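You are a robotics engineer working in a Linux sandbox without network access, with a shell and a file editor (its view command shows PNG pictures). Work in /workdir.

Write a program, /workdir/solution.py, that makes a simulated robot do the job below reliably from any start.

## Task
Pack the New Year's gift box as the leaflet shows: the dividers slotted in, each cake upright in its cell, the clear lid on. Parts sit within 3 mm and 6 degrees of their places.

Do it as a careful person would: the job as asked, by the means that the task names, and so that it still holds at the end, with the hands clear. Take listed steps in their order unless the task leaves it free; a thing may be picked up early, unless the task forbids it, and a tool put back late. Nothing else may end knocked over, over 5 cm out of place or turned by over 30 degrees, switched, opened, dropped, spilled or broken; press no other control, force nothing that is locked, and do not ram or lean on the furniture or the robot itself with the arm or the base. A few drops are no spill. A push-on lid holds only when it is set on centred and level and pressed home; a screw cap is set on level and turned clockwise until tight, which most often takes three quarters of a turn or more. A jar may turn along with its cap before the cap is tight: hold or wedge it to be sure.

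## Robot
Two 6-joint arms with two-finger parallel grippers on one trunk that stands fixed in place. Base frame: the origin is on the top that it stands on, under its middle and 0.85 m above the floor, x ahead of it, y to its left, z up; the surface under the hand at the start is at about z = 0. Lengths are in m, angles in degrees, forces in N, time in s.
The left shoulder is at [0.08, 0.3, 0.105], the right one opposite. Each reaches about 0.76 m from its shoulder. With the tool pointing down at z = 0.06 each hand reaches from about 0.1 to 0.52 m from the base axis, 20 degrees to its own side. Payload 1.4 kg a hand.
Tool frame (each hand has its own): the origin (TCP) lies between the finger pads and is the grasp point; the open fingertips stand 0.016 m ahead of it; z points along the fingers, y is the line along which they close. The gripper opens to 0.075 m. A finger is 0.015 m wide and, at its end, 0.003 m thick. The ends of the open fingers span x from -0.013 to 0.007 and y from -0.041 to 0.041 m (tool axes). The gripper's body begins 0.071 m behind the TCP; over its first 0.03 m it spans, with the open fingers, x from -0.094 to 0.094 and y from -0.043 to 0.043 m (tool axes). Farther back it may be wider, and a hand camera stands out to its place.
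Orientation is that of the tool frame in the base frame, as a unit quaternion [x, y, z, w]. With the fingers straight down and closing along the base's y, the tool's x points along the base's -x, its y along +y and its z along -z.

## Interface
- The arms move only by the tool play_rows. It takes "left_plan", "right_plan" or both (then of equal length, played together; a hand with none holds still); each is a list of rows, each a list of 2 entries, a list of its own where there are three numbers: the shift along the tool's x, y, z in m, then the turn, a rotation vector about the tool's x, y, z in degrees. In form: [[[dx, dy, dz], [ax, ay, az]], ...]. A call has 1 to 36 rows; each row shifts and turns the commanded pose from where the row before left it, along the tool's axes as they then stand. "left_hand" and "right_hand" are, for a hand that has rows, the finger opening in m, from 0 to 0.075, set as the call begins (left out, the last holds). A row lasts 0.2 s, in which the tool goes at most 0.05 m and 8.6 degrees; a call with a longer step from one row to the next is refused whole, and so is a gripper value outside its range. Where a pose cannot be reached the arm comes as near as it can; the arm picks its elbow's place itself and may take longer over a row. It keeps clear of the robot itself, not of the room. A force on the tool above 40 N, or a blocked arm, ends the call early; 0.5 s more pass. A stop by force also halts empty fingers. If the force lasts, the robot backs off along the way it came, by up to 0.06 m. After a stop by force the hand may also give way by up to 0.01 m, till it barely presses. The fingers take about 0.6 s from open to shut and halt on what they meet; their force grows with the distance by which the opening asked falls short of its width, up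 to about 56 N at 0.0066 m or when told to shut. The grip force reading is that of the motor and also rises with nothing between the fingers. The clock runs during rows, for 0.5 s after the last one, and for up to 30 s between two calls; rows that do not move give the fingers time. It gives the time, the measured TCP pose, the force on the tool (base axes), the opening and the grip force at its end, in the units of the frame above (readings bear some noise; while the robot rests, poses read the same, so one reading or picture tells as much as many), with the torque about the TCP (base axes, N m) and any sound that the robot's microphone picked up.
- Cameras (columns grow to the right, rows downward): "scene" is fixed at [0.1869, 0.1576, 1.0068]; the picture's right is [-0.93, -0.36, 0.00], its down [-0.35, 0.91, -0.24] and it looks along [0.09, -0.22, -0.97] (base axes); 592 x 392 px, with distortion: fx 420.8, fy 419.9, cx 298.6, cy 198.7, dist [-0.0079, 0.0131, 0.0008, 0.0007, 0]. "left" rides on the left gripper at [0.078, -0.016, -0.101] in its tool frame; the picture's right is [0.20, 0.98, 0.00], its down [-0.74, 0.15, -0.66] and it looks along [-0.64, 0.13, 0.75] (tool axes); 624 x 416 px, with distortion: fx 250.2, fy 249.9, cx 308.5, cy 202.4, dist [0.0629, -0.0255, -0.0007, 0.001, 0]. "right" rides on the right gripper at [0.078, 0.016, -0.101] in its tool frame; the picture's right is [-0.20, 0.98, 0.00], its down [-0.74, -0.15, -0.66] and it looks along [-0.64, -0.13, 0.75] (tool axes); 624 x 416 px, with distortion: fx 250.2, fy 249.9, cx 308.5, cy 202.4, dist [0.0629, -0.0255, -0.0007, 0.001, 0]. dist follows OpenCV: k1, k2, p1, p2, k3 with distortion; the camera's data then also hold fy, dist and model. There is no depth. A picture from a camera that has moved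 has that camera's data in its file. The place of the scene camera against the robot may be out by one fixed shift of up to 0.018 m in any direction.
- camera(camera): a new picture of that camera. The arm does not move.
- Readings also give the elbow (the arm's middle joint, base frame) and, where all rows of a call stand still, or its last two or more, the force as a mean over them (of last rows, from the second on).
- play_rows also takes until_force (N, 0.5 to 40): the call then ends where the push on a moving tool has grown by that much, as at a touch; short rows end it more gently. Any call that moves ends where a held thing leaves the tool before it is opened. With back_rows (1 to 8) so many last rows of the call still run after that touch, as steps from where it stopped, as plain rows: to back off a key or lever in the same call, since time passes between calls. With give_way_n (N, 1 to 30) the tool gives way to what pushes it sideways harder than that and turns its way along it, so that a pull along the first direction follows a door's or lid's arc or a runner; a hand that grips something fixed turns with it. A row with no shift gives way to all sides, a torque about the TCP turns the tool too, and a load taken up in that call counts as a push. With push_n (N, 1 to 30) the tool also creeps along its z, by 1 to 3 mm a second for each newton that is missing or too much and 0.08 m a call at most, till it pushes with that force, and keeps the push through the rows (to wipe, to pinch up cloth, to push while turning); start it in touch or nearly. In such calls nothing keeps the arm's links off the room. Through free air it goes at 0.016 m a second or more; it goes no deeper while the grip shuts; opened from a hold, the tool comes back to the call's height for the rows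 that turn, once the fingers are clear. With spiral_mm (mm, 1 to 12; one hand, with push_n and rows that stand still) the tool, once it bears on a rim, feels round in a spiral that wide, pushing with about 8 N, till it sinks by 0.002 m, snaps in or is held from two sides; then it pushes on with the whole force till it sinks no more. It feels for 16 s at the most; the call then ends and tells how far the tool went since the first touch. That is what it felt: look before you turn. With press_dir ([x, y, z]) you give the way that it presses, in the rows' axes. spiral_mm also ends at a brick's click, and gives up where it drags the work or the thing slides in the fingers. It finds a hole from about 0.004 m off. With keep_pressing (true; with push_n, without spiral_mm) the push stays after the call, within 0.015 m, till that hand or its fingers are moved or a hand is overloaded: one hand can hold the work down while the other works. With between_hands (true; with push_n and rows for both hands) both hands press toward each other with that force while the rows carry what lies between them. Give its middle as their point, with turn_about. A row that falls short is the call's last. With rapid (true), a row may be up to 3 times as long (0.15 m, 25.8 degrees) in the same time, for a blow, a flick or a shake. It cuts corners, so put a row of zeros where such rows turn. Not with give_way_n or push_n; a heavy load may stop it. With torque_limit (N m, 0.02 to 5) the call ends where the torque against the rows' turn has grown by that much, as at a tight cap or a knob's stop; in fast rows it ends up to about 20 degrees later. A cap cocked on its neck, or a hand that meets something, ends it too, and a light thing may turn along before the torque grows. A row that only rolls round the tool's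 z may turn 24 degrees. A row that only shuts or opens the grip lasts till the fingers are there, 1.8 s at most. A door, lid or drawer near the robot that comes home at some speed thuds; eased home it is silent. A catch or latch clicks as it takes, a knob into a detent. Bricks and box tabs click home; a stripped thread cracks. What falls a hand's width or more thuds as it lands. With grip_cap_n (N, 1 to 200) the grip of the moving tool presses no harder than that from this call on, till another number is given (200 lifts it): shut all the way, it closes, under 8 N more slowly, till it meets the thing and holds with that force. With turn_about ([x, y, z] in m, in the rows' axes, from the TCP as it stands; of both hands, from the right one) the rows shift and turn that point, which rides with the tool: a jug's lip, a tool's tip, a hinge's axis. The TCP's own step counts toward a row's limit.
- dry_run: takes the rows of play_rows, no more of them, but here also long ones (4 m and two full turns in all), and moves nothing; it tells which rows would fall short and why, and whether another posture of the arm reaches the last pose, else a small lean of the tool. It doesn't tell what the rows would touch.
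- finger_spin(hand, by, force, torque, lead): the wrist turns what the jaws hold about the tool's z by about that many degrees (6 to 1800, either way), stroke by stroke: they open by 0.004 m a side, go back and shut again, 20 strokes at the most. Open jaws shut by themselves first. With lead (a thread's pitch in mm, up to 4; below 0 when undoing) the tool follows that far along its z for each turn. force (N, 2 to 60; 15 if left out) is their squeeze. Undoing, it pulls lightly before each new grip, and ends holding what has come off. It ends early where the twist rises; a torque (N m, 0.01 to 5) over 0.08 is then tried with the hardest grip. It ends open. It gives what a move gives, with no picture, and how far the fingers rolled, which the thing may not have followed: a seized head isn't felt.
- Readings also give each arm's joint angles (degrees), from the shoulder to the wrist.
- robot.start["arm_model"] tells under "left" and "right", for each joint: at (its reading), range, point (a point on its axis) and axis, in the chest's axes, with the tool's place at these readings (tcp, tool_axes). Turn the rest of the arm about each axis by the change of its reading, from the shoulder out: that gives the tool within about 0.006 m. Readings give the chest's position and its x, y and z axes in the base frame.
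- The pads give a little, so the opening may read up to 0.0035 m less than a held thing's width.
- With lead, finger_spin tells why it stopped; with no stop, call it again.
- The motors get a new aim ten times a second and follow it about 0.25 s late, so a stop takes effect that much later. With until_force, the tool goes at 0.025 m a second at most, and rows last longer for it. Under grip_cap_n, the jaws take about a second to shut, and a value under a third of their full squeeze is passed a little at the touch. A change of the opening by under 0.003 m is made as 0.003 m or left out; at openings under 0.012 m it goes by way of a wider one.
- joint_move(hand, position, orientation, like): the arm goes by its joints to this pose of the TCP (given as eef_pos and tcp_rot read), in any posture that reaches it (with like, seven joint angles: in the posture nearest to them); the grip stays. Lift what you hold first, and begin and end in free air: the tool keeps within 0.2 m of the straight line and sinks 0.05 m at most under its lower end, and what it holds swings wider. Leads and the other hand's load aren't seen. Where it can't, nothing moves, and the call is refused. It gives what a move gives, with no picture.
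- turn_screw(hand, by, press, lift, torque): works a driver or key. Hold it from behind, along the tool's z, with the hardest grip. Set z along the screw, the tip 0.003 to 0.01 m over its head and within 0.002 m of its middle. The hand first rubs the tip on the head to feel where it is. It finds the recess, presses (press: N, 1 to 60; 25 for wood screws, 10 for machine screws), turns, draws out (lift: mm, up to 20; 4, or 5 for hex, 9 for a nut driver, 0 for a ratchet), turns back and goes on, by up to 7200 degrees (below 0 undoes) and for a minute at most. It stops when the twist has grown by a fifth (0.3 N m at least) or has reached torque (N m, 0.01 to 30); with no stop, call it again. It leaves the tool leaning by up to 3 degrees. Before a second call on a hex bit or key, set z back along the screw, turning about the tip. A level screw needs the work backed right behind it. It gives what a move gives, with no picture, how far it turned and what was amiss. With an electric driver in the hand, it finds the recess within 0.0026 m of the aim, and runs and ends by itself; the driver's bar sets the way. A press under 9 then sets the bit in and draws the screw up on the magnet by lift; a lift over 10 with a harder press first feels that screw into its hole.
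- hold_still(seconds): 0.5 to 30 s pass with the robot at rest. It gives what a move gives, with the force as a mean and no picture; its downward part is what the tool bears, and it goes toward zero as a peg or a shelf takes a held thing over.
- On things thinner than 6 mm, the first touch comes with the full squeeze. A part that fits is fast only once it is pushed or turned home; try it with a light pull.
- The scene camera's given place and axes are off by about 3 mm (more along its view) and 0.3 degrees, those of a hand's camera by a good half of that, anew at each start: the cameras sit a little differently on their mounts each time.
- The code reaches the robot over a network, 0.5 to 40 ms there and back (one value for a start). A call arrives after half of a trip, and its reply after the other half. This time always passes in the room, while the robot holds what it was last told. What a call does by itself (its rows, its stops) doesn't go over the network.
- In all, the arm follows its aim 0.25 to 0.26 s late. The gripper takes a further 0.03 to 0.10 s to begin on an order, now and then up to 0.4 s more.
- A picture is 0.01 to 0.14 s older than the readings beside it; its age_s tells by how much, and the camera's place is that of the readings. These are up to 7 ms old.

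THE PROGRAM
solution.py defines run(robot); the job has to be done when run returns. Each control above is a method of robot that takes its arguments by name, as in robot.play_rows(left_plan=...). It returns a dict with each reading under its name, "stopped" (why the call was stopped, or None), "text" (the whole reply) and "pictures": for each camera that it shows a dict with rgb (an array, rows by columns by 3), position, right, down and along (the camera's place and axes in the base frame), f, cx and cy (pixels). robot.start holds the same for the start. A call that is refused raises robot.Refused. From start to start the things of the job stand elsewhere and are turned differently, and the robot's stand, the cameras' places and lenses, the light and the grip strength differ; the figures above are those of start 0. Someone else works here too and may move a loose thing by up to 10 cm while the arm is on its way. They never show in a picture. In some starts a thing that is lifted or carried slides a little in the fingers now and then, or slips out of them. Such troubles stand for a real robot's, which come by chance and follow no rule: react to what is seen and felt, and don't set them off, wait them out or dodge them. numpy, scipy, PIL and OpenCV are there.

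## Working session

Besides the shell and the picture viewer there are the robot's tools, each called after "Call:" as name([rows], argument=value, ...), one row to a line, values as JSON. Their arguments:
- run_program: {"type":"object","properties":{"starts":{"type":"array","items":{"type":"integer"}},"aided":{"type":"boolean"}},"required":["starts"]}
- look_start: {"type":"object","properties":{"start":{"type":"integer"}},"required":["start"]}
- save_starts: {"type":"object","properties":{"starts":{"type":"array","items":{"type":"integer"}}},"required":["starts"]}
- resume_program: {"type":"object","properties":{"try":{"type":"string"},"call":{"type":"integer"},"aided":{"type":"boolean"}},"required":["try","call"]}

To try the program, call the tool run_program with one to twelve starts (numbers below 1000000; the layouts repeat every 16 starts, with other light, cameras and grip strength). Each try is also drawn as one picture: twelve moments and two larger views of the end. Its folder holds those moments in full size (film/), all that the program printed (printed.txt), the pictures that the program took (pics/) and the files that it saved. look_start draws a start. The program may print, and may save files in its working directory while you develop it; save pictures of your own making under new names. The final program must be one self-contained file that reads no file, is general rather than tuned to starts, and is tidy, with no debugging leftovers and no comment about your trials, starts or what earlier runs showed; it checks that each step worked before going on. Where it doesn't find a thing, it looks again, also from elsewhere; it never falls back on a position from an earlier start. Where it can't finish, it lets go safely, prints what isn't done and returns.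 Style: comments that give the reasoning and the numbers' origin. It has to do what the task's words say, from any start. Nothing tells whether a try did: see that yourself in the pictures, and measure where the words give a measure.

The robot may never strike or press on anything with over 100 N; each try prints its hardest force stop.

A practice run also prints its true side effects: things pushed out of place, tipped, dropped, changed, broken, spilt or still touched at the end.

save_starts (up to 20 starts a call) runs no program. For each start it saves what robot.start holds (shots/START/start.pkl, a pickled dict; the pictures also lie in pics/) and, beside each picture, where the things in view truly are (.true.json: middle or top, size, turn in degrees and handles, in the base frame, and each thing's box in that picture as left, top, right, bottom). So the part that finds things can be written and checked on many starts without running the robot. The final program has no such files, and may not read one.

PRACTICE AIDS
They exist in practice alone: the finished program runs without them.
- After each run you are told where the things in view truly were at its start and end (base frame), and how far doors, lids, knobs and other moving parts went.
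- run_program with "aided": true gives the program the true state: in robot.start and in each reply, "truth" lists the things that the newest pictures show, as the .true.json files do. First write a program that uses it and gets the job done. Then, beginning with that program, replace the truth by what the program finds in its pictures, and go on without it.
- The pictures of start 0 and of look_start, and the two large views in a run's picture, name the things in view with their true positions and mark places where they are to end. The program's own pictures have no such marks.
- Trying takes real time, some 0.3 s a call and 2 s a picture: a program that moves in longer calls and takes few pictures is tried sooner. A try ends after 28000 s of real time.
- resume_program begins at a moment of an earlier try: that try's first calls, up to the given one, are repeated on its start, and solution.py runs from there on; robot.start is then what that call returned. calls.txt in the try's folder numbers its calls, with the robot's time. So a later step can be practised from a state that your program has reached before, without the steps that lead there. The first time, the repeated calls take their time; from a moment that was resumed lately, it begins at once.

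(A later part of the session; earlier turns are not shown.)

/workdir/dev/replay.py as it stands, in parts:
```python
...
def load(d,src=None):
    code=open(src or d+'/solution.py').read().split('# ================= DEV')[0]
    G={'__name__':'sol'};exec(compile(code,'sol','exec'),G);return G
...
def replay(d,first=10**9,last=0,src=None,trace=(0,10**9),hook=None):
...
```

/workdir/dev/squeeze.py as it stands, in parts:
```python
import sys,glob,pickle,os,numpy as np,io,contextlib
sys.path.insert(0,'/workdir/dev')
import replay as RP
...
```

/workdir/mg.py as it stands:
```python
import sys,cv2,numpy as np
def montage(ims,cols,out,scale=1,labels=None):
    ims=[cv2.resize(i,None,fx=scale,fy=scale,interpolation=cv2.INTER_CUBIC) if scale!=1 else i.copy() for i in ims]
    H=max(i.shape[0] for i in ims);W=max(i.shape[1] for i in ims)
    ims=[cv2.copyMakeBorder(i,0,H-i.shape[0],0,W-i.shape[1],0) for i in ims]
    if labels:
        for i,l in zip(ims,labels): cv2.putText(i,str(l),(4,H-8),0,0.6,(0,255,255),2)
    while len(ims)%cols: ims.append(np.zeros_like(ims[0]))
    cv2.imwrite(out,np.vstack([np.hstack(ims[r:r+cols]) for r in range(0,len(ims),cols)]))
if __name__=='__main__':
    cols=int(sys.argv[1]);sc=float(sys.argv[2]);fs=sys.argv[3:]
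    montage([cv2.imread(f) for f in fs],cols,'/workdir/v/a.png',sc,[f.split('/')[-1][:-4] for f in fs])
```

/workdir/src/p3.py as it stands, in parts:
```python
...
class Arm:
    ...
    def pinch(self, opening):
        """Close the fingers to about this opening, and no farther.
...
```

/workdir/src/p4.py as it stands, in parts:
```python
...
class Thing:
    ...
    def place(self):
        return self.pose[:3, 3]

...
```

```bash
cd /workdir && cat dev/replay.py; python3 dev/replay.py 044_start1083 420 535 | cut -c1-220 | head -150
```

```text
"""replay.py RUN [first last] : trace of a logged run; pictures of fits for calls first..last"""
import sys,os,pickle,glob,time
os.environ['PARTS']=''
from PIL import Image
import numpy as np, cv2
sys.path.insert(0,'/workdir')
from mg import montage
np.set_printoptions(precision=1,suppress=True,linewidth=220)
import re
V=os.environ.get('V')
class End(BaseException): pass
class Fake:
    class Refused(Exception): pass
    def __init__(s,d):
        s.start,s.log=pickle.load(open(d+'/log.pkl','rb'));s.n=0
        s.files=[f for f in sorted(glob.glob(d+'/pics/*.png'),key=lambda f:int(os.path.basename(f).split('_')[0])) if not os.path.basename(f).startswith('000')]
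        s.k=0;s.truth=s.start.get('truth',[]);s.time=0
    def __getattr__(s,name):
        def call(**k):
            if s.n>=len(s.log): raise End()
            n,kk,r=s.log[s.n];s.n+=1
            if n!=name: print('DIVERGED',s.n,n,name);raise End()
            if isinstance(r,str): raise s.Refused(r)
            r=dict(r)
            if r.get('pictures'):
                P={}
                for c,p in r['pictures'].items():
                    f=s.files[s.k];s.k+=1;assert c in f,(c,f)
                    P[c]=dict(p,rgb=np.array(Image.open(f).convert('RGB')))
                r['pictures']=P
            s.truth=r.get('truth',s.truth);s.time=r.get('time',s.time);s.last=r
            return r
        return call
def load(d,src=None):
    code=open(src or d+'/solution.py').read().split('# ================= DEV')[0]
    G={'__name__':'sol'};exec(compile(code,'sol','exec'),G);return G
def draw(pic,items=(),box=None,s=1.5,gam=.65,text=''):
    x0,y0,x1,y1=box or (0,0,pic.columns,pic.rows)
    im=((pic.rgb[y0:y1,x0:x1,::-1].clip(0,255)/255.)**gam*255).astype(np.uint8);im=cv2.resize(im,None,fx=s,fy=s,interpolation=cv2.INTER_CUBIC)
    for P,col in items:
        for p in P: cv2.circle(im,tuple(np.round(((np.array(p)-[x0,y0]+.5)*s-.5)*16).astype(int).clip(-10**6,10**6).tolist()),14,col,-1,16,4)
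    cv2.putText(im,text,(4,16),0,.5,(0,255,255),1,16)
    return im
def marks(pic,shape,pose,hidden=0):
    out=[];hidden=pic.hidden|hidden
    for P,uv,n,F,l in shape.edge_sets(pic,pose,2):
        k=pic.shows(uv,hidden)
        if not k.any(): continue
        f,ok=pic.find_edges(F,uv[k],n[k],2,l);ok&=abs(((f-uv[k])*n[k]).sum(1))<1
        out+=[(uv[k][ok],(0,255,0)),(uv[k][~ok],(255,255,0))]
    return out
def replay(d,first=10**9,last=0,src=None,trace=(0,10**9),hook=None):
    G=load(d,src);R=Fake(d);fits=[];S={}
    def say(*a):
        f=S.pop('f',[]) if a[0].strip() in('load','thing') else []
        if a[0].strip()=='go': S['f']=[]
        if trace[0]<=R.n<=trace[1]: print(re.sub(r'(?<=\d)\. ',' ',re.sub(' +',' ',' '.join(str(x) for x in(R.n,*a,*f)))).replace('[ ','['))
    F0=G['Fit'].__init__
    def init(s,pic,shape,guess,cov,hidden=0,*a,**k):
        F0(s,pic,shape,guess,cov,hidden,*a,**k)
        if first<=R.n<=last: fits.append((R.n,pic,shape,s,hidden))
        if pic.columns>600:
            if V: say('   fit',getattr(shape,'colour','finger'),'%d/%d'%(s.met,s.due),s.change,'sd',np.sqrt(np.diag(s.covariance)))
            else: S.setdefault('f',[]).append('%d/%d'%(s.met,s.due))
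    G["Fit"].__init__=init
    def wrap(cls,name):
        f=getattr(cls,name)
        def w(s,*a,**k):
            if cls.__name__=='Job': S['job']=s
            if name not in QUIET and name not in('lower','let_go','take'): say('>',name,*[getattr(x,'side',None) or getattr(x,'name',None) or '' for x in a])
            r=f(s,*a,**k)
            if name=='go':
                e=G['six_of'](G['inverse'](a[-1])@s.pose);say('  go',s.side[0],'z%.0f'%a[-1][2,3],'miss',e,*(('q',s.angles.round(),'t%.0f'%R.time) if V else ()))
            elif name=='set_fingers': say('  fingers',a,'%.1f'%s.opening,R.last[s.side+'_grip_force'])
            elif name=='follow_load' and S['job'].load:
                j=S['job'];P=a[0].pose@j.held;say('  load',r,'box',rel(j,P),'held',G['six_of'](j.held)[:3],tr(j,j.load.kind,P))
            elif name=='follow': say('  thing',r,rel(s,a[1].pose),tr(s,a[1].kind,a[1].pose))
            elif r is False or r is np.False_: say('<',name,r)
            return r
        setattr(cls,name,w)
    def rel(j,P):
        Q=G['inverse'](j.box.pose)@P;y=G['yaw_of'](Q);return np.r_[Q[:3,3],G['six_of'](G['upright']((0,0,0),-y)@Q)[3:5],y]
    def tr(j,kind,P):
        if True:
            b=[t for t in R.truth if t['name']=='gift box'] or [t for n,k,r in R.log if not isinstance(r,str) for t in r.get('truth',[]) if t['name']=='gift box']
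            if not b: return ''
            S['box']=G['upright']((1000*b[0]['centre'][0],1000*b[0]['centre'][1],11),b[0]['yaw']+90)
        T=[t for t in R.truth if kind.name in t['name'] and 'foot_top_z' in t]
        if not T: return 'T?'
        q=(G['inverse'](j.box.pose)@P)[:3,3]
        c=[G['moved'](G['inverse'](S['box']),1000*np.array(t['centre'][:2]+t['foot_top_z'][:1])) for t in T]
        i=np.argmin([np.linalg.norm(x-q) for x in c]);return 'T %s tilt %s'%(c[i],T[i].get('tilt'))
    QUIET={'go','set_fingers','follow','follow_load'}
    for n in 'survey calibrate close_on take put aim let_go step slot_in cover set_in sits lower follow follow_load park'.split()+list(G.get('TRACE',[])):
        if hasattr(G['Job'],n): wrap(G['Job'],n)
    for n in('go','set_fingers'): wrap(G['Arm'],n)
    if hook: hook(G,R,S)
    try: G['run'](R)
    except End: print('end of log')
    return G,R,S,fits
def show(fits,cols=3,box=None,s=1.0):
    ims={}
    for n,pic,shape,f,h in fits: ims.setdefault(n,[pic,[]])[1].extend(marks(pic,shape,f.pose,h))
    L=[draw(p,m,box if p.columns>600 else None,s,text=str(n)) for n,(p,m) in ims.items()]
    H,W=max(i.shape[0] for i in L),max(i.shape[1] for i in L);cols=min(cols,len(L))
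    o=np.zeros((H*-(-len(L)//cols),W*cols,3),np.uint8)
    for k,i in enumerate(L): o[k//cols*H:k//cols*H+i.shape[0],k%cols*W:k%cols*W+i.shape[1]]=i
    cv2.imwrite('/workdir/v/a.png',o)
if __name__=='__main__':
    d='/workdir/runs/'+sys.argv[1];a=[int(x) for x in sys.argv[2:6]]
    tr_=(a[0],a[1]) if a else (0,10**9);f,l=(a[2],a[3]) if len(a)>2 else (10**9,0)
    def stop(G,R,S): R.log=R.log[:max(tr_[1],l)+1] if tr_[1]<len(R.log) and not R.start.get('truth') else R.log
    G,R,S,fits=replay(d,f,l,os.environ.get('SRC'),tr_,stop)
    if fits: show(fits,int(os.environ.get('COLS',3)),eval(os.environ.get('BOX','(150,40,470,330)')),float(os.environ.get('S',1.6)))
421 > calibrate right
423 thing True [231.3 32.1 -0.2 0 0 26.2] T [229.9 31 0 ] tilt 0 82/113 138/151 85/95 0/0 89/90
424 go r z72 miss [0.4 1.6 -1.3 -0.1 0.3 -0.1]
425 thing True [230.7 32.4 0.4 0 0 26.2] T [229.9 31 0 ] tilt 0 0/0 95/95
426 go r z56 miss [-0.3 -1.2 -1.5 0.1 -0.1 0.1]
427 thing True [230.3 32 0.7 0 0 26.2] T [229.9 31 0 ] tilt 0 0/0 94/99
427 > close_on right green tea cake
429 fingers (33.3,) 32.9 0.0
430 fingers (30.849999999999998,) 30.2 0.8
432 fingers (35.2,) 35.1 0.0
433 fingers (32.2,) 32.1 0.0
434 fingers (30.049999999999994,) 29.4 1.5
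436 fingers (34.4,) 34.3 0.1
437 fingers (31.4,) 31.3 0.0
438 fingers (29.25,) 28.4 0.0
440 fingers (33.400000000000006,) 33.2 0.1
441 fingers (30.400000000000002,) 30.2 0.1
442 fingers (28.150000000000002,) 27.3 0.1
444 fingers (32.3,) 32.4 0.0
445 fingers (29.3,) 29.4 0.0
446 fingers (27.349999999999998,) 26.2 0.0
448 fingers (31.200000000000003,) 31.3 0.0
449 fingers (28.200000000000003,) 28.4 0.0
450 fingers (26.35,) 25.4 0.1
451 < close_on False
451 < take False
452 fingers (34.4,) 34.3 0.1
453 go r z89 miss [3.6 0 4.2 -0 0.6 -0.1]
453 > survey green tea cake 
453 > calibrate right
455 > calibrate right
457 thing True [241.1 36.4 -0.3 0 0 26.1] T [240.2 35.5 0 ] tilt 0 78/114 140/151 81/92 0/0 90/90
458 go r z72 miss [0.2 0.9 -0.4 -0.2 -0.1 -0.2]
459 thing True [240.9 36.2 0.4 0 0 26.1] T [240.2 35.5 0 ] tilt 0 0/0 101/101
460 go r z56 miss [-2 -0.1 -0.4 -0 -0.3 -0.1]
461 thing True [240.6 35.9 0.7 0 0 26.1] T [240.2 35.5 0 ] tilt 0 0/0 91/91
463 thing True [240.6 36.4 1.3 0 0 26.1] T [240.2 35.5 0 ] tilt 0 0/0 90/90
463 > close_on right green tea cake
465 fingers (33.3,) 33.8 0.0
466 fingers (31.749999999999996,) 31.1 0.7
468 fingers (35.8,) 35.9 0.0
469 fingers (32.8,) 32.9 0.0
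470 fingers (30.849999999999998,) 30.2 1.5
472 fingers (35.2,) 35.1 0.1
473 fingers (32.2,) 32.1 0.0
474 fingers (30.049999999999994,) 29.4 0.6
476 fingers (34.4,) 34.3 0.0
477 fingers (31.4,) 31.3 0.1
478 fingers (29.25,) 28.6 0.1
480 fingers (33.6,) 33.5 0.1
481 fingers (30.6,) 30.5 0.2
483 fingers (28.45,) 27.8 1.1
484 > put right 
485 go r z88 miss [4.6 0 3.7 -0 0.7 0 ]
486 load False box [238 36 24.4 0 0.7 26.1] held [21.9 -0.2 42.2] T [242.3 38.4 0 ] tilt 0 0/0 7/76 54/91
493 fingers (36.5,) 36.5 0.1
494 go r z115 miss [-0.6 0.1 -2.2 -0 -0.1 0 ]
494 > survey green tea cake 
494 > calibrate right
496 > calibrate right
498 thing True [243.1 39.1 -0.3 0 0 26.3] T [242.3 38.4 0 ] tilt 0 77/99 135/149 80/91 0/0 80/80
499 go r z72 miss [-0.8 0.2 -1 0.1 0.1 -0.3]
500 thing True [242.8 39.1 0.4 0 0 26.3] T [242.3 38.4 0 ] tilt 0 0/0 99/100
501 go r z56 miss [-0.7 0.7 -1.5 -0 -0 0.2]
502 thing True [242.2 39 1.1 0 0 26.3] T [242.3 38.4 0 ] tilt 0 0/0 90/91
502 > close_on right green tea cake
504 fingers (33.3,) 32.9 0.1
505 fingers (30.849999999999998,) 30.2 1.0
507 fingers (35.2,) 35.4 0.1
509 fingers (32.2,) 32.4 0.1
510 fingers (30.349999999999998,) 29.4 1.5
512 fingers (34.4,) 34.6 0.2
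513 fingers (31.4,) 31.6 0.2
514 fingers (29.55,) 28.9 1.3
517 fingers (33.9,) 33.8 0.1
518 fingers (30.9,) 30.8 0.0
519 fingers (28.75,) 28.1 1.7
521 fingers (33.1,) 32.9 0.1
523 fingers (30.1,) 30.0 0.4
524 fingers (27.95,) 27.0 0.8
526 fingers (32.0,) 32.1 0.1
527 fingers (29.0,) 29.2 0.0
528 fingers (27.15,) 26.2 0.9
530 < close_on False
530 < take False
531 fingers (35.2,) 35.4 0.1
532 go r z90 miss [0.7 -0 0.6 0 0.2 0.1]
532 > survey green tea cake 
532 > calibrate left
532 > park right
533 go r z115 miss [-1.5 0.4 -1.8 -0.2 -0.5 -0.1]
```

```bash
cd /workdir && cat runs/044_start1083/printed.txt; python3 dev/replay.py 044_start1083 535 800 427 427 | cut -c1-200 | head -190
```

```text
63 slot_in no 1
157 stopped in row 1 (left hand): the held thing left the tool; the comman
451 close_on no 11
451 take no 11
492 lost 11
530 close_on no 11
530 take no 11
578 close_on no 11
578 take no 11
628 close_on no 11
628 take no 11
675 close_on no 11
675 take no 11
714 close_on no 11
714 take no 11
537 > calibrate right
537 > park left
541 thing True [242.7 42.5 -0 0 0 26.5] T [241.6 42.4 0 ] tilt 0 118/141 218/233 87/99 0/0 79/80
542 go r z72 miss [-1.5 -1.3 -1 0.2 0.2 0.2]
543 thing True [242 42.7 -0.1 0 0 26.5] T [241.6 42.4 0 ] tilt 0 0/0 90/90
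544 go r z56 miss [1.9 -1.4 1.7 0.2 0.4 0.2]
545 thing True [241.2 42.8 1.1 0 0 26.5] T [241.6 42.4 0 ] tilt 0 0/0 94/96
546 go r z57 miss [3.5 -0.7 4.2 0.1 0.5 0 ]
547 thing True [240.8 42.5 1.3 0 0 26.5] T [241.6 42.4 0 ] tilt 0 0/0 87/89
548 go r z57 miss [5 -0.5 3.6 0 1 0.1]
549 thing True [241.5 42.7 1.9 0 0 26.5] T [241.6 42.4 0 ] tilt 0 0/0 87/89
550 go r z58 miss [1.7 -0.4 1.2 0 0.1 0 ]
551 thing True [241.8 42.9 1.8 0 0 26.5] T [241.6 42.4 0 ] tilt 0 0/0 87/88
552 go r z58 miss [0.4 -0.4 -0.4 0 0.1 0 ]
552 > close_on right green tea cake
554 fingers (33.3,) 32.9 0.0
555 fingers (30.849999999999998,) 30.0 1.0
557 fingers (35.0,) 35.1 0.0
558 fingers (32.0,) 32.1 0.0
560 fingers (30.049999999999994,) 29.4 1.1
562 fingers (34.4,) 34.3 0.1
563 fingers (31.4,) 31.3 0.0
564 fingers (29.25,) 28.4 0.5
567 fingers (33.400000000000006,) 33.5 0.1
568 fingers (30.400000000000002,) 30.5 0.1
569 fingers (28.45,) 27.5 0.8
571 fingers (32.5,) 32.4 0.1
572 fingers (29.5,) 29.7 0.2
573 fingers (27.65,) 26.7 0.9
575 fingers (31.700000000000003,) 31.9 0.0
576 fingers (28.700000000000003,) 28.9 0.0
577 fingers (26.849999999999998,) 25.9 0.9
578 < close_on False
578 < take False
579 fingers (34.9,) 35.1 0.1
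580 go r z91 miss [1.5 0.1 2.4 -0.1 0.1 -0 ]
580 > survey green tea cake 
580 > calibrate left
580 > park right
581 go r z115 miss [1.6 0.3 0.3 -0.1 -0.3 -0 ]
585 > calibrate right
585 > park left
589 thing True [241.9 44.9 -0.2 0 0 26.8] T [240.7 44.5 0 ] tilt 0 134/145 217/232 88/97 0/0 80/80
590 go r z72 miss [1.9 -0.3 2.9 -0.1 0.6 0.3]
591 thing True [241.2 45.1 0.6 0 0 26.8] T [240.7 44.5 0 ] tilt 0 0/0 100/100
592 go r z73 miss [1.7 -0.6 3.8 0.2 0.3 0.3]
593 thing True [241.5 44.9 0.9 0 0 26.8] T [240.7 44.5 0 ] tilt 0 0/0 94/94
594 go r z73 miss [-1 0.9 -0.8 -0.4 -0.3 -0.2]
595 thing True [241.5 45.9 1 0 0 26.8] T [240.7 44.5 0 ] tilt 0 0/0 99/99
596 go r z57 miss [2.8 -0.3 1.5 -0.1 -0.1 0.3]
597 thing True [240.4 45 0 0 0 26.8] T [240.7 44.5 0 ] tilt 0 0/0 88/88
598 go r z56 miss [2 -0.5 1.9 -0 0.3 -0 ]
599 thing True [240.9 45.2 1.1 0 0 26.8] T [240.7 44.5 0 ] tilt 0 0/0 87/89
600 go r z57 miss [2.1 -0.3 1.2 -0.1 0.1 -0.1]
601 thing True [241 45.5 1.8 0 0 26.8] T [240.7 44.5 0 ] tilt 0 0/0 88/90
602 go r z58 miss [3.2 -1.2 2.4 0.1 0.3 -0.1]
603 thing True [241 45.1 1 0 0 26.8] T [240.7 44.5 0 ] tilt 0 0/0 89/89
604 go r z57 miss [-3.6 -0.6 -3.6 0 -0.2 -0.1]
604 > close_on right green tea cake
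606 fingers (33.3,) 32.9 0.0
607 fingers (30.849999999999998,) 30.0 0.0
609 fingers (35.0,) 35.1 0.1
610 fingers (32.0,) 32.1 0.0
611 fingers (30.049999999999994,) 28.9 0.0
613 fingers (33.9,) 34.0 0.0
614 fingers (30.9,) 31.1 0.1
615 fingers (29.049999999999997,) 28.1 0.6
617 fingers (33.1,) 33.2 0.1
618 fingers (30.1,) 30.0 0.1
619 fingers (27.95,) 27.3 0.5
621 fingers (32.3,) 32.1 0.1
622 fingers (29.3,) 29.2 0.0
623 fingers (27.15,) 26.5 0.4
625 fingers (31.200000000000003,) 31.3 0.0
626 fingers (28.200000000000003,) 28.4 0.1
627 fingers (26.35,) 25.4 1.1
628 < close_on False
628 < take False
629 fingers (34.7,) 34.6 0.1
630 go r z92 miss [1.5 0.4 1.2 -0.2 0.5 -0 ]
630 > survey green tea cake 
630 > calibrate left
630 > park right
631 go r z115 miss [-1.5 0 -0.9 0 -0.5 0.1]
635 > calibrate right
635 > park left
639 thing True [241.3 46.6 -0 0 0 26.9] T [240.7 45.5 0 ] tilt 0 124/138 216/232 77/87 0/0 80/80
640 go r z72 miss [0.6 -0.6 -0.3 -0.1 0.2 0.1]
641 thing True [241 46 1.2 0 0 26.9] T [240.7 45.5 0 ] tilt 0 0/0 98/98
642 go r z57 miss [2.4 -0.2 1.3 -0.1 0.3 0.1]
643 thing True [240.5 45.7 0.9 0 0 26.9] T [240.7 45.5 0 ] tilt 0 0/0 87/87
644 go r z57 miss [-2.8 0 -0.8 -0.1 -0.4 0.2]
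645 thing True [240.6 46 1.5 0 0 26.9] T [240.7 45.5 0 ] tilt 0 0/0 89/89
646 go r z57 miss [4.2 0.1 0.2 -0.1 0.9 0.1]
647 thing True [240.2 46.1 0.7 0 0 26.9] T [240.7 45.5 0 ] tilt 0 0/0 91/91
648 go r z57 miss [2.8 0.7 -0.1 0 0.6 -0 ]
649 thing True [240.7 45.8 1.3 0 0 26.9] T [240.7 45.5 0 ] tilt 0 0/0 86/86
650 go r z57 miss [-3.4 1.4 -0.2 -0 -0.5 0.1]
650 > close_on right green tea cake
652 fingers (33.3,) 33.5 0.1
653 fingers (31.45,) 30.8 0.9
655 fingers (35.8,) 35.6 0.1
656 fingers (32.8,) 32.7 0.1
657 fingers (30.650000000000002,) 30.0 1.7
659 fingers (35.0,) 34.8 0.0
660 fingers (32.0,) 31.9 0.1
661 fingers (29.849999999999998,) 28.9 0.4
663 fingers (34.2,) 34.0 0.1
664 fingers (31.2,) 31.1 0.1
665 fingers (29.049999999999997,) 28.1 0.7
667 fingers (33.1,) 33.2 0.0
668 fingers (30.1,) 30.2 0.1
669 fingers (28.150000000000002,) 27.3 0.6
672 fingers (32.3,) 32.4 0.0
673 fingers (29.3,) 29.4 0.1
674 fingers (27.349999999999998,) 26.5 0.8
675 < close_on False
675 < take False
676 fingers (35.5,) 35.4 0.1
677 go r z92 miss [-1.5 0.2 -0.2 -0.1 -0 0 ]
677 > survey green tea cake 
677 > calibrate right
679 > calibrate right
681 thing True [241.8 50 -0.3 0 0 27.3] T [240.9 49.5 0 ] tilt 0 79/98 139/150 90/100 0/0 87/87
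682 go r z72 miss [3.1 0 2.9 -0 0.7 0.1]
683 thing True [241.2 49.8 0.6 0 0 27.3] T [240.9 49.5 0 ] tilt 0 0/0 100/100
684 go r z73 miss [1.7 0.1 4 -0.1 0.3 0.2]
685 thing True [241.3 50.2 1.2 0 0 27.3] T [240.9 49.5 0 ] tilt 0 0/0 101/101
686 go r z73 miss [0.1 -0.4 -0.3 -0 0.2 0.1]
687 thing True [241.7 50.1 0.7 0 0 27.3] T [240.9 49.5 0 ] tilt 0 0/0 100/100
688 go r z57 miss [0.2 0.1 0 -0.1 0.2 0.1]
689 thing True [240.8 50 0.7 0 0 27.3] T [240.9 49.5 0 ] tilt 0 0/0 91/92
689 > close_on right green tea cake
691 fingers (33.3,) 32.9 0.1
692 fingers (30.849999999999998,) 30.2 1.4
694 fingers (35.2,) 35.1 0.1
695 fingers (32.2,) 32.1 0.1
696 fingers (30.049999999999994,) 29.4 0.4
698 fingers (34.4,) 34.3 0.0
699 fingers (31.4,) 31.3 0.2
700 fingers (29.25,) 28.6 1.0
703 fingers (33.6,) 33.5 0.1
704 fingers (30.6,) 30.5 0.1
705 fingers (28.45,) 27.8 0.8
707 fingers (32.8,) 32.7 0.1
708 fingers (29.799999999999997,) 29.7 0.0
709 fingers (27.65,) 27.0 1.2
711 fingers (32.0,) 31.9 0.1
712 fingers (29.0,) 28.9 0.3
713 fingers (26.849999999999998,) 26.2 1.4
714 < close_on False
714 < take False
715 fingers (35.2,) 35.1 0.1
716 go r z90 miss [0.8 0 1.6 0 0 0.1]
716 > survey green tea cake 
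716 > calibrate right
718 > calibrate right
720 thing True [241.5 53 -0.2 0 0 27.7] T [241.1 52.5 0 ] tilt 0 85/114 136/149 84/100 0/0 80/80
721 go r z72 miss [-3.6 -1.6 -3.1 0.1 -0.3 0 ]
722 thing True [241.8 53.4 0.6 0 0 27.7] T [241.1 52.5 0 ] tilt 0 0/0 80/80
723 go r z57 miss [0.9 -1.3 2 -0 0.2 -0 ]
724 thing True [240.5 53.2 0.8 0 0 27.7] T [241.1 52.5 0 ] tilt 0 0/0 100/100
725 go r z57 miss [-0.5 -0.3 2.3 -0.1 0 0.2]
726 thing True [240.8 53.2 1.8 0 0 27.7] T [241.1 52.5 0 ] tilt 0 0/0 86/87
727 go r z58 miss [4.6 -0.4 2 -0 0.9 0.1]
728 thing True [240.9 53 1.4 0 0 27.7] T [241.1 52.5 0 ] tilt 0 0/0 87/89
729 go r z57 miss [-3.5 -0 -1.5 -0.1 -0.4 0.2]
730 thing True [241.3 53.4 1.3 0 0 27.7] T [241.1 52.5 0 ] tilt 0 0/0 87/87
731 go r z57 miss [5.2 0.2 2.8 0 0.7 0.2]
731 > close_on right green tea cake
733 fingers (33.3,) 32.9 0.1
734 fingers (30.849999999999998,) 30.2 1.9
735 > put right 
736 go r z80 miss [1 0.2 1.2 -0.1 0.4 0 ]
737 load True box [240.3 53.7 28.5 0.2 0.3 27.7] held [13.1 0.3 37.6] T [240.1 52.5 28 ] tilt 0 0/0 66/69 65/69
738 go r z106 miss [-1.6 0.1 -0.5 -0 0.1 -0 ]
739 > set_in right 
739 > aim right 
740 load True box [-21.7 -66 57.9 -0.4 -0.2 31.7] held [13.3 0.3 37.4] T [-20.5 -66 56 ] tilt 1 83/83 67/68 66/68
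741 go r z89 miss [1.5 0.4 1.2 -0 0.3 -0.3]
742 load True box [-22.6 -65.8 37.1 -0.2 0.1 31.8] held [13.2 0.2 37.5] T [-20.5 -66 36 ] tilt 1 80/80 65/69 63/68
743 go r z71 miss [1.8 -0.1 1.7 -0.2 0.4 0.1]
744 load True box [-22.1 -66.2 18.9 0.4 0.3 31.5] held [12.8 0.2 37.6] T [-20.5 -67 18 ] tilt 0 67/67 50/53 49/53
745 go r z59 miss [1.8 -0.6 2.2 -0.2 0.5 0.2]
745 > aim right 
746 load True box [-22.5 -66.7 6 0.2 0.6 31.5] held [12.5 0 37.6] T [-21.5 -67 5 ] tilt 0 55/55 25/34 30/37
747 go r z59 miss [-0.8 -0.7 -1 0.2 -0.1 -0.1]
748 load True box [-21.3 -66.6 10.3 -0.2 -0.1 31.4] held [12.6 0.1 37.6] T [-20.5 -67 9 ] tilt 1 63/64 31/36 31/36
750 fingers (39.5,) 39.4 0.1
751 go r z90 miss [-2.8 -0.1 -2.6 0 -0.7 -0 ]
```

```bash
cd /workdir && cat src/p2.py | sed -n 95,215p; cat dev/grips.py
```

```text
        lines = pixels[:, None] + normals[:, None] * steps[:, None]
        aside = normals[:, None, ::-1] * (-1, 1)
        levels, colours = (np.mean([sampled(image, lines + k * aside) for k in (-1, 0, 1)], 0)
                           for image in (field, self.rgb))
        # Glare and shade blur a likeness by some px.  So its fall, from 3 px
        # before to 3 px behind, only picks among the steps in the plain colours.
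        fall = correlate1d(levels, -np.sign(np.arange(-6, 7)) / 6, axis=1)
        step = np.linalg.norm(gaussian_filter1d(colours, 1.5, axis=1, order=1), axis=2)
        peaks = (step >= np.roll(step, 1, 1)) & (step >= np.roll(step, -1, 1)) & (step > 0.5)
        # Of two edges that are alike, the nearer one is the likelier.
        nearness = (abs(steps) <= span + 0.5) * (1 - 0.3 * np.square(steps / (span + 2)))
        rank = peaks * (fall > least) * fall * step ** 0.4 * nearness
        best = 1 + rank[:, 1:-1].argmax(1)
        before, at, after = (step[np.arange(len(best)), best + k] for k in (-1, 0, 1))
        vertex = (before - after) / (2 * (before - 2 * at + after) - 1e-9)
        offset = steps[best] + 0.5 * vertex.clip(-1, 1)
        return pixels + normals * offset[:, None], rank.max(1) > 0


def sampled(image, pixels):
    return cv2.remap(image, pixels.astype(np.float32), None, cv2.INTER_LINEAR,
                     borderMode=cv2.BORDER_REPLICATE)


# ---------------------------------------------------------------- shapes

class Shape:
    """A body of one colour, as convex pieces given by points on their edges."""

    SPANS = 30, 16, 8  # px in which to seek it; in more, a neighbour might be found

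    def __init__(self, colour, pieces):
        self.colour = colour
        self.pieces = pieces
        self.points = np.vstack(pieces)

    def squeezed(self, share):
        return Shape(self.colour, [piece * (1, share, 1) for piece in self.pieces])

    def seen_from(self, pose):
        return [moved(pose, piece) for piece in self.pieces]

    def outline(self, picture, pose):
        """The points on the outline at pose (camera frame), their pixels and normals."""
        flats, hulls = [], []
        for piece in self.seen_from(pose):
            flat = piece[:, :2] / np.maximum(piece[:, 2:], 10)
            corners = flat[cv2.convexHull(flat.astype(np.float32), returnPoints=False)[:, 0]]
            sides = np.roll(corners, -1, 0) - corners
            sides /= np.linalg.norm(sides, axis=1, keepdims=True) + 1e-12
            outward = np.c_[sides[:, 1], -sides[:, 0]]
            flats.append(flat)
            hulls.append((outward, (outward * corners).sum(1)))
        points, tangents = [], []
        for piece, flat, (outward, reach) in zip(self.pieces, flats, hulls):
            beyond = flat @ outward.T - reach
            on_hull = beyond.max(1) > -1e-4
            normal = outward[beyond.argmax(1)][on_hull]
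            # An edge is part of the outline if no piece lies 2 px outside of it.
            probes = flat[on_hull] + normal * 2 / picture.focal
            free = np.all([(probes @ n.T - d).max(1) > 0 for n, d in hulls], 0)
            points.append(piece[on_hull][free])
            tangents.append(normal[free] @ [(0, 1, 0), (-1, 0, 0)])
        points = np.vstack(points)
        return points, *picture.normals(moved(pose, points), np.vstack(tangents))

    def edge_sets(self, picture, pose, span):
        """What to seek: (points, pixels, normals, field, least fall per px)."""
        yield *self.outline(picture, pose), picture.likeness(self.colour), 0.08


class BoxShape(Shape):
    """The box: walls 3 thick and 27 high on a flange, 176 x 88 inside."""

    SPANS = 56, 30, 16, 8  # an arm's first look at it may be 50 px off

    def __init__(self):
        super().__init__("box", [prism(rectangle(47, 91, 7), (0, 0, 20)),
                                 prism(rectangle(52.3, 96.3, 0.8), (0, 0, 6.2))])
        corners = rectangle(44, 88, 27)
        sides = [dots(a, b)[1:-1] for a, b in zip(corners, np.roll(corners, -1, 0))]
        self.inner = np.vstack(sides)
        self.inner_along = np.vstack([np.gradient(side, axis=0) / 4 for side in sides])

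    def edge_sets(self, picture, pose, span):
        points, pixels, normals = self.outline(picture, pose)
        # Wooden brackets, 25 long, cover the flange at its corners.
        bare = (points[:, 2] > 26) | (abs(points[:, 0]) < 28) | (abs(points[:, 1]) < 70)
        yield points[bare], pixels[bare], normals[bare], picture.likeness("box"), 0.08
        if span < 5:
            # The walls' top is a light band.  Its inner edge can be told from
            # the outer one where the band is over 3 px wide.
            along = self.inner_along
            pixels, normals = picture.normals(moved(pose, self.inner), along @ pose[:3, :3].T)
            outer = picture.project(moved(pose, self.inner + 3 * np.cross(along, (0, 0, 1))))
            wide = ((pixels - outer) * normals).sum(1) > 3
            yield self.inner[wide], pixels[wide], normals[wide], picture.light, 0.04


class FingerShape:
    """The edges of the wide open fingers that their own camera sees against the room."""

    SPANS = 16, 8
    # Ends of those edges in the tool frame, with y counted from the finger's
    # inner face; measured in the hand cameras' pictures.
    TIP, KNEE, ROOT = (6.81, 2.81, 15.89), (6.99, 7.45, -11.1), (6.89, 25.42, -54)
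    BACK = (3.99, 0.31, 17.38), (-6.59, -0.4, 13.54), (-49, 2.14, -33.89)

    def __init__(self, mount):
        edges = [(self.KNEE, self.TIP), (self.ROOT, self.KNEE), self.BACK[:2], self.BACK[1:]]
        points, tangents = [], []
        for side in (1, -1):
            for start, end in edges:
                line = (dots(start, end, 3.5)[1:-1] + (0, 37.5, 0)) * (1, side, 1)
                along = np.subtract(start, end) * (side, 1, side)
                points.append(line)
                tangents.append(np.tile(along / np.linalg.norm(along), (len(line), 1)))
        # Kept in the frame of the reported camera, whose error is what is fitted.
        self.points = moved(inverse(mount), np.vstack(points))
        self.tangents = np.vstack(tangents) @ mount[:3, :3]

"""grips.py PREFIX... : cake pinches: orders, openings, squeezes"""
import pickle,glob,sys,numpy as np,re
rows=[]
for f in sorted(sum([glob.glob(f'/workdir/runs/{a}*/log.pkl') for a in sys.argv[1:] if a!='v'],[])):
    s,log=pickle.load(open(f,'rb'))
    lost=[int(l.split()[0]) for l in open(f[:-7]+'printed.txt') if re.match(r'\d+ lost',l)]
    i=0;G=[]
    while i<len(log):
        n,k,r=log[i]
        side=[x for x in('left','right') if x+'_hand' in k]
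        if n=='play_rows' and side and isinstance(r,dict) and 26<1000*k[side[0]+'_hand']<36 and 'grip_cap_n' in k:
            sd=side[0];seq=[]
            j=i
            while j<len(log):
                n2,k2,r2=log[j]
                if n2=='play_rows' and k2.get(sd+'_hand',0)*1000>37.6 and len(seq)>1 and any(len(log[m][1].get(sd+'_plan',[]))>2 for m in range(i,j)): break
                if isinstance(r2,dict) and sd+'_opening' in r2: seq.append((j+1,k2.get(sd+'_hand'),1000*r2[sd+'_opening'],r2[sd+'_grip_force']))
                j+=1
            last=max(m for m,q in enumerate(seq) if q[1] is not None)
            hold=seq[last:]
            p=np.array(r[sd+'_eef_pos'])
            T=[t for nn,kk,rr in log[max(0,i-6):i] if isinstance(rr,dict) for t in rr.get('truth',[]) if 'cake' in t['name'] or 'canele' in t['name']]
            name=min(T,key=lambda t:np.linalg.norm(np.array(t['centre'][:2])-p[:2]))['name'] if T else '?'
            L=any(i<l<=j+1 for l in lost)
            G.append((name[0],sum(q[1] is not None for q in seq),hold[0][2],np.mean([q[3] for q in hold[:3]]),np.median([q[3] for q in hold[3:]] or [0]),max(q[3] for q in seq),L,i))
            i=j
        i+=1
    rows+=G
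    if 'v' in sys.argv: print(f[14:-8],' '.join('%s%d:%.1f/%.1f%s'%(g[0],(g[1]+1)//3,g[2],g[3] if g[6] else g[4],'!' if g[6] else '') for g in G))
for c in 'gsc':
    A=np.array([g[1:7] for g in rows if g[0]==c],float)
    print(c,len(A),'pinches %.2f'%((A[:,0].mean()+1)/3),'open',np.percentile(A[:,1],[0,10,50,90,100]).round(1),'held',np.percentile(A[A[:,5]==0,3],[0,10,50,90,100]).round(1),'max',A[:,4].max(),'lost',int(A[:,5].sum()))
```

View /workdir/v/a.png

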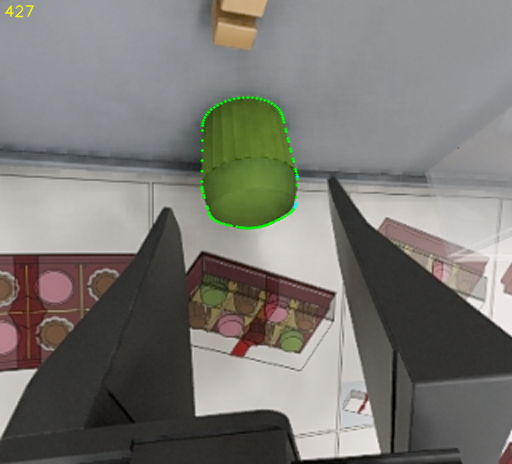

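```bash
cd /workdir && sed -n 215,311p src/p2.py
```

```text
    def edge_sets(self, picture, pose, span):
        edges = picture.normals(moved(pose, self.points), self.tangents @ pose[:3, :3].T)
        yield self.points, *edges, -picture.light, 0.05


def card_shape(length, slotted):
    """A card 27 high and 2 thick along x; its corners are cut off at the slots' level."""
    end, plain = length / 2, 27 - slotted
    cut = slotted + np.sign(plain - slotted) * 3
    face = [(end, -1, plain), (-end, -1, plain), (-end, -1, cut), (2 - end, -1, slotted),
            (end - 2, -1, slotted), (end, -1, cut)]
    return Shape("gold", [prism(face, (0, 2, 0), 2.5)])


def cup_cake_shape(colour):
    return Shape(colour, [lathe([(14.7, 0.5), (16.7, 25), (15, 34), (8, 37.7)])])


class LidShape(Shape):
    """The lid is clear; what shows is the ribbon round its middle, and the bow."""

    def __init__(self):
        top = prism(rectangle(51.5, 9.1, 47.9), (0, 0, 0.3), 3)
        bow = lathe([(13.2, 48.2), (14.5, 61.7), (10.5, 64.3)])[::2]
        sides = [prism(rectangle(0.15, 9.1, 0) + (x, 0, 0), (0, 0, 48.2), 3) for x in (-51.5, 51.5)]
        super().__init__("ribbon", [top, bow, *sides])
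        # Down the walls the ribbon shows from outside only.
        self.views = [Shape("ribbon", [top, bow, *side]) for side in (sides[:1], [], sides[1:])]

    def outline(self, picture, pose):
        return self.views[np.digitize(inverse(pose)[0, 3], (-51.5, 51.5))].outline(picture, pose)


BOX = BoxShape()


class Fit:
    """The pose (camera frame) at which a shape's edges best meet a picture's.

    guess and covariance, the latter for a nudge in the shape's own frame, say
    what was known before.  The edges are first sought as far off as that
    allows, then in ever narrower spans.  Results: pose, change (the nudge from
    guess), covariance, due (edge points that should show), met (those that
    do, within a pixel).
    """

    def __init__(self, picture, shape, guess, covariance, hidden=0):
        hidden = picture.hidden | hidden
        self.change, self.covariance = np.zeros(6), covariance
        self.pose, self.due, self.met = guess, 0, 0
        prior = np.linalg.inv(covariance)
        sample = shape.points[::len(shape.points) // 20]
        _, motion = slopes(lambda x: picture.project(moved(guess @ nudge(x), sample)).ravel(),
                           self.change)
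        doubt = np.sqrt(np.percentile(np.sum(motion @ covariance * motion, 1), 75))
        for span in [s for s in shape.SPANS if s < 4 * doubt] + [4, 2.5, 2]:
            points, normals, found, due = self.measure(picture, shape, span, hidden)
            if len(points) < 6:
                self.met = 0
                return

            def misses(change):
                pixels = picture.project(moved(guess @ nudge(change), points))
                return ((pixels - found) * normals).sum(1)

            # Single points are good to 0.2 px, but err alike along an edge, so
            # each counts as 1 px.  Cauchy weights fade out the wrong ones.
            scale = max(0.5, span / 4)
            for _ in range(4):
                miss, slope = slopes(misses, self.change)
                weighted = slope.T / (4 * (scale ** 2 + miss ** 2))
                self.covariance = np.linalg.inv(weighted @ slope + prior)
                pull = weighted @ miss + prior @ self.change
                self.change = self.change - self.covariance @ pull
            self.pose = guess @ nudge(self.change)
            self.due, self.met = due, int(np.sum(abs(misses(self.change)) < 1))

    def measure(self, picture, shape, span, hidden):
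        parts, due = [(np.zeros((0, 3)), np.zeros((0, 2)), np.zeros((0, 2)))], 0
        for points, pixels, normals, field, least in shape.edge_sets(picture, self.pose, span):
            shown = picture.shows(pixels, hidden)
            due += shown.sum()
            if shown.any():
                found, clear = picture.find_edges(field, pixels[shown], normals[shown], span, least)
                clear &= picture.shows(found, hidden)
                parts.append((points[shown][clear], normals[shown][clear], found[clear]))
        return *(np.vstack(part) for part in zip(*parts)), due

    @property
    def share(self):
        return self.met / max(self.due, 1)

    def good(self, count, share):
        return self.met >= count and self.share >= share
```

```bash
cd /workdir && cat > dev/pinchgeo.py <<'EOF'
"""pinchgeo.py PREFIX... : for each cake pinch: lean, tip geometry (estimated) and squeeze"""
import sys,glob,pickle,os
sys.path.insert(0,'/workdir/dev')
from replay import *
from multiprocessing import Pool
def one(d):
    out=[]
    def hook(G,R,S):
        J=G['Job'];c0=J.close_on;t0=J.take;w0=J.watch
        def take(s,move):
            S['move']=move;return t0(s,move)
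        def close(s,arm,kind):
            if not kind.round: return c0(s,arm,kind)
            th=S['move'].thing;P=arm.pose
            yaw=np.degrees(np.arctan2(P[0,1]*-1,P[1,1]))
            F=G['inverse'](G['upright'](th.place*(1,1,0)+(0,0,th.place[2]),yaw))@P
            pads=G['moved'](F,(0,0,11));lean=np.degrees(np.arctan2(F[0,2],-F[2,2]))
            n0=R.n;r=c0(s,arm,kind)
            seq=[(1000*q[2][arm.side+'_opening'],q[2][arm.side+'_grip_force']) for q in R.log[n0:R.n] if isinstance(q[2],dict)]
            out.append(dict(run=d[14:],n=n0,kind=kind.name[0],lean=lean,pads=pads,ok=bool(r),seq=seq,lost=False,later=[],slips=getattr(s,'slips',0)))
            return r
        def watch(s,arm):
            if s.load.kind.round and out: out[-1]['later'].append(arm.squeeze)
            try: return w0(s,arm)
            except G['Lost']:
                if s.load.kind.round: out[-1]['lost']=True
                raise
        J.take=take;J.close_on=close;J.watch=watch
    try: replay(d,trace=(1,0),hook=hook)
    except Exception as e: print(d,repr(e))
    return out
if __name__=='__main__':
    D=sorted(sum([glob.glob(f'/workdir/runs/{a}*') for a in sys.argv[1:]],[]))
    D=[d for d in D if os.path.exists(d+'/log.pkl')]
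    with Pool(2) as p: A=sum(p.map(one,D,1),[])
    pickle.dump(A,open('/tmp/pinch.pkl','wb'));print(len(A))
EOF
time timeout 570 python3 dev/pinchgeo.py 044 034
```

```text
Stopped, as no box is to be seen.  Not packed: long divider, short divider, short divider, short divider, green tea cake, canele, strawberry cake, canele, canele, strawberry cake, canele, green tea cake, lid.
Stopped, as a lid could not be packed.  Not packed: lid.
146
real	7m26.869s
user	12m39.200s
sys	0m27.548s
```

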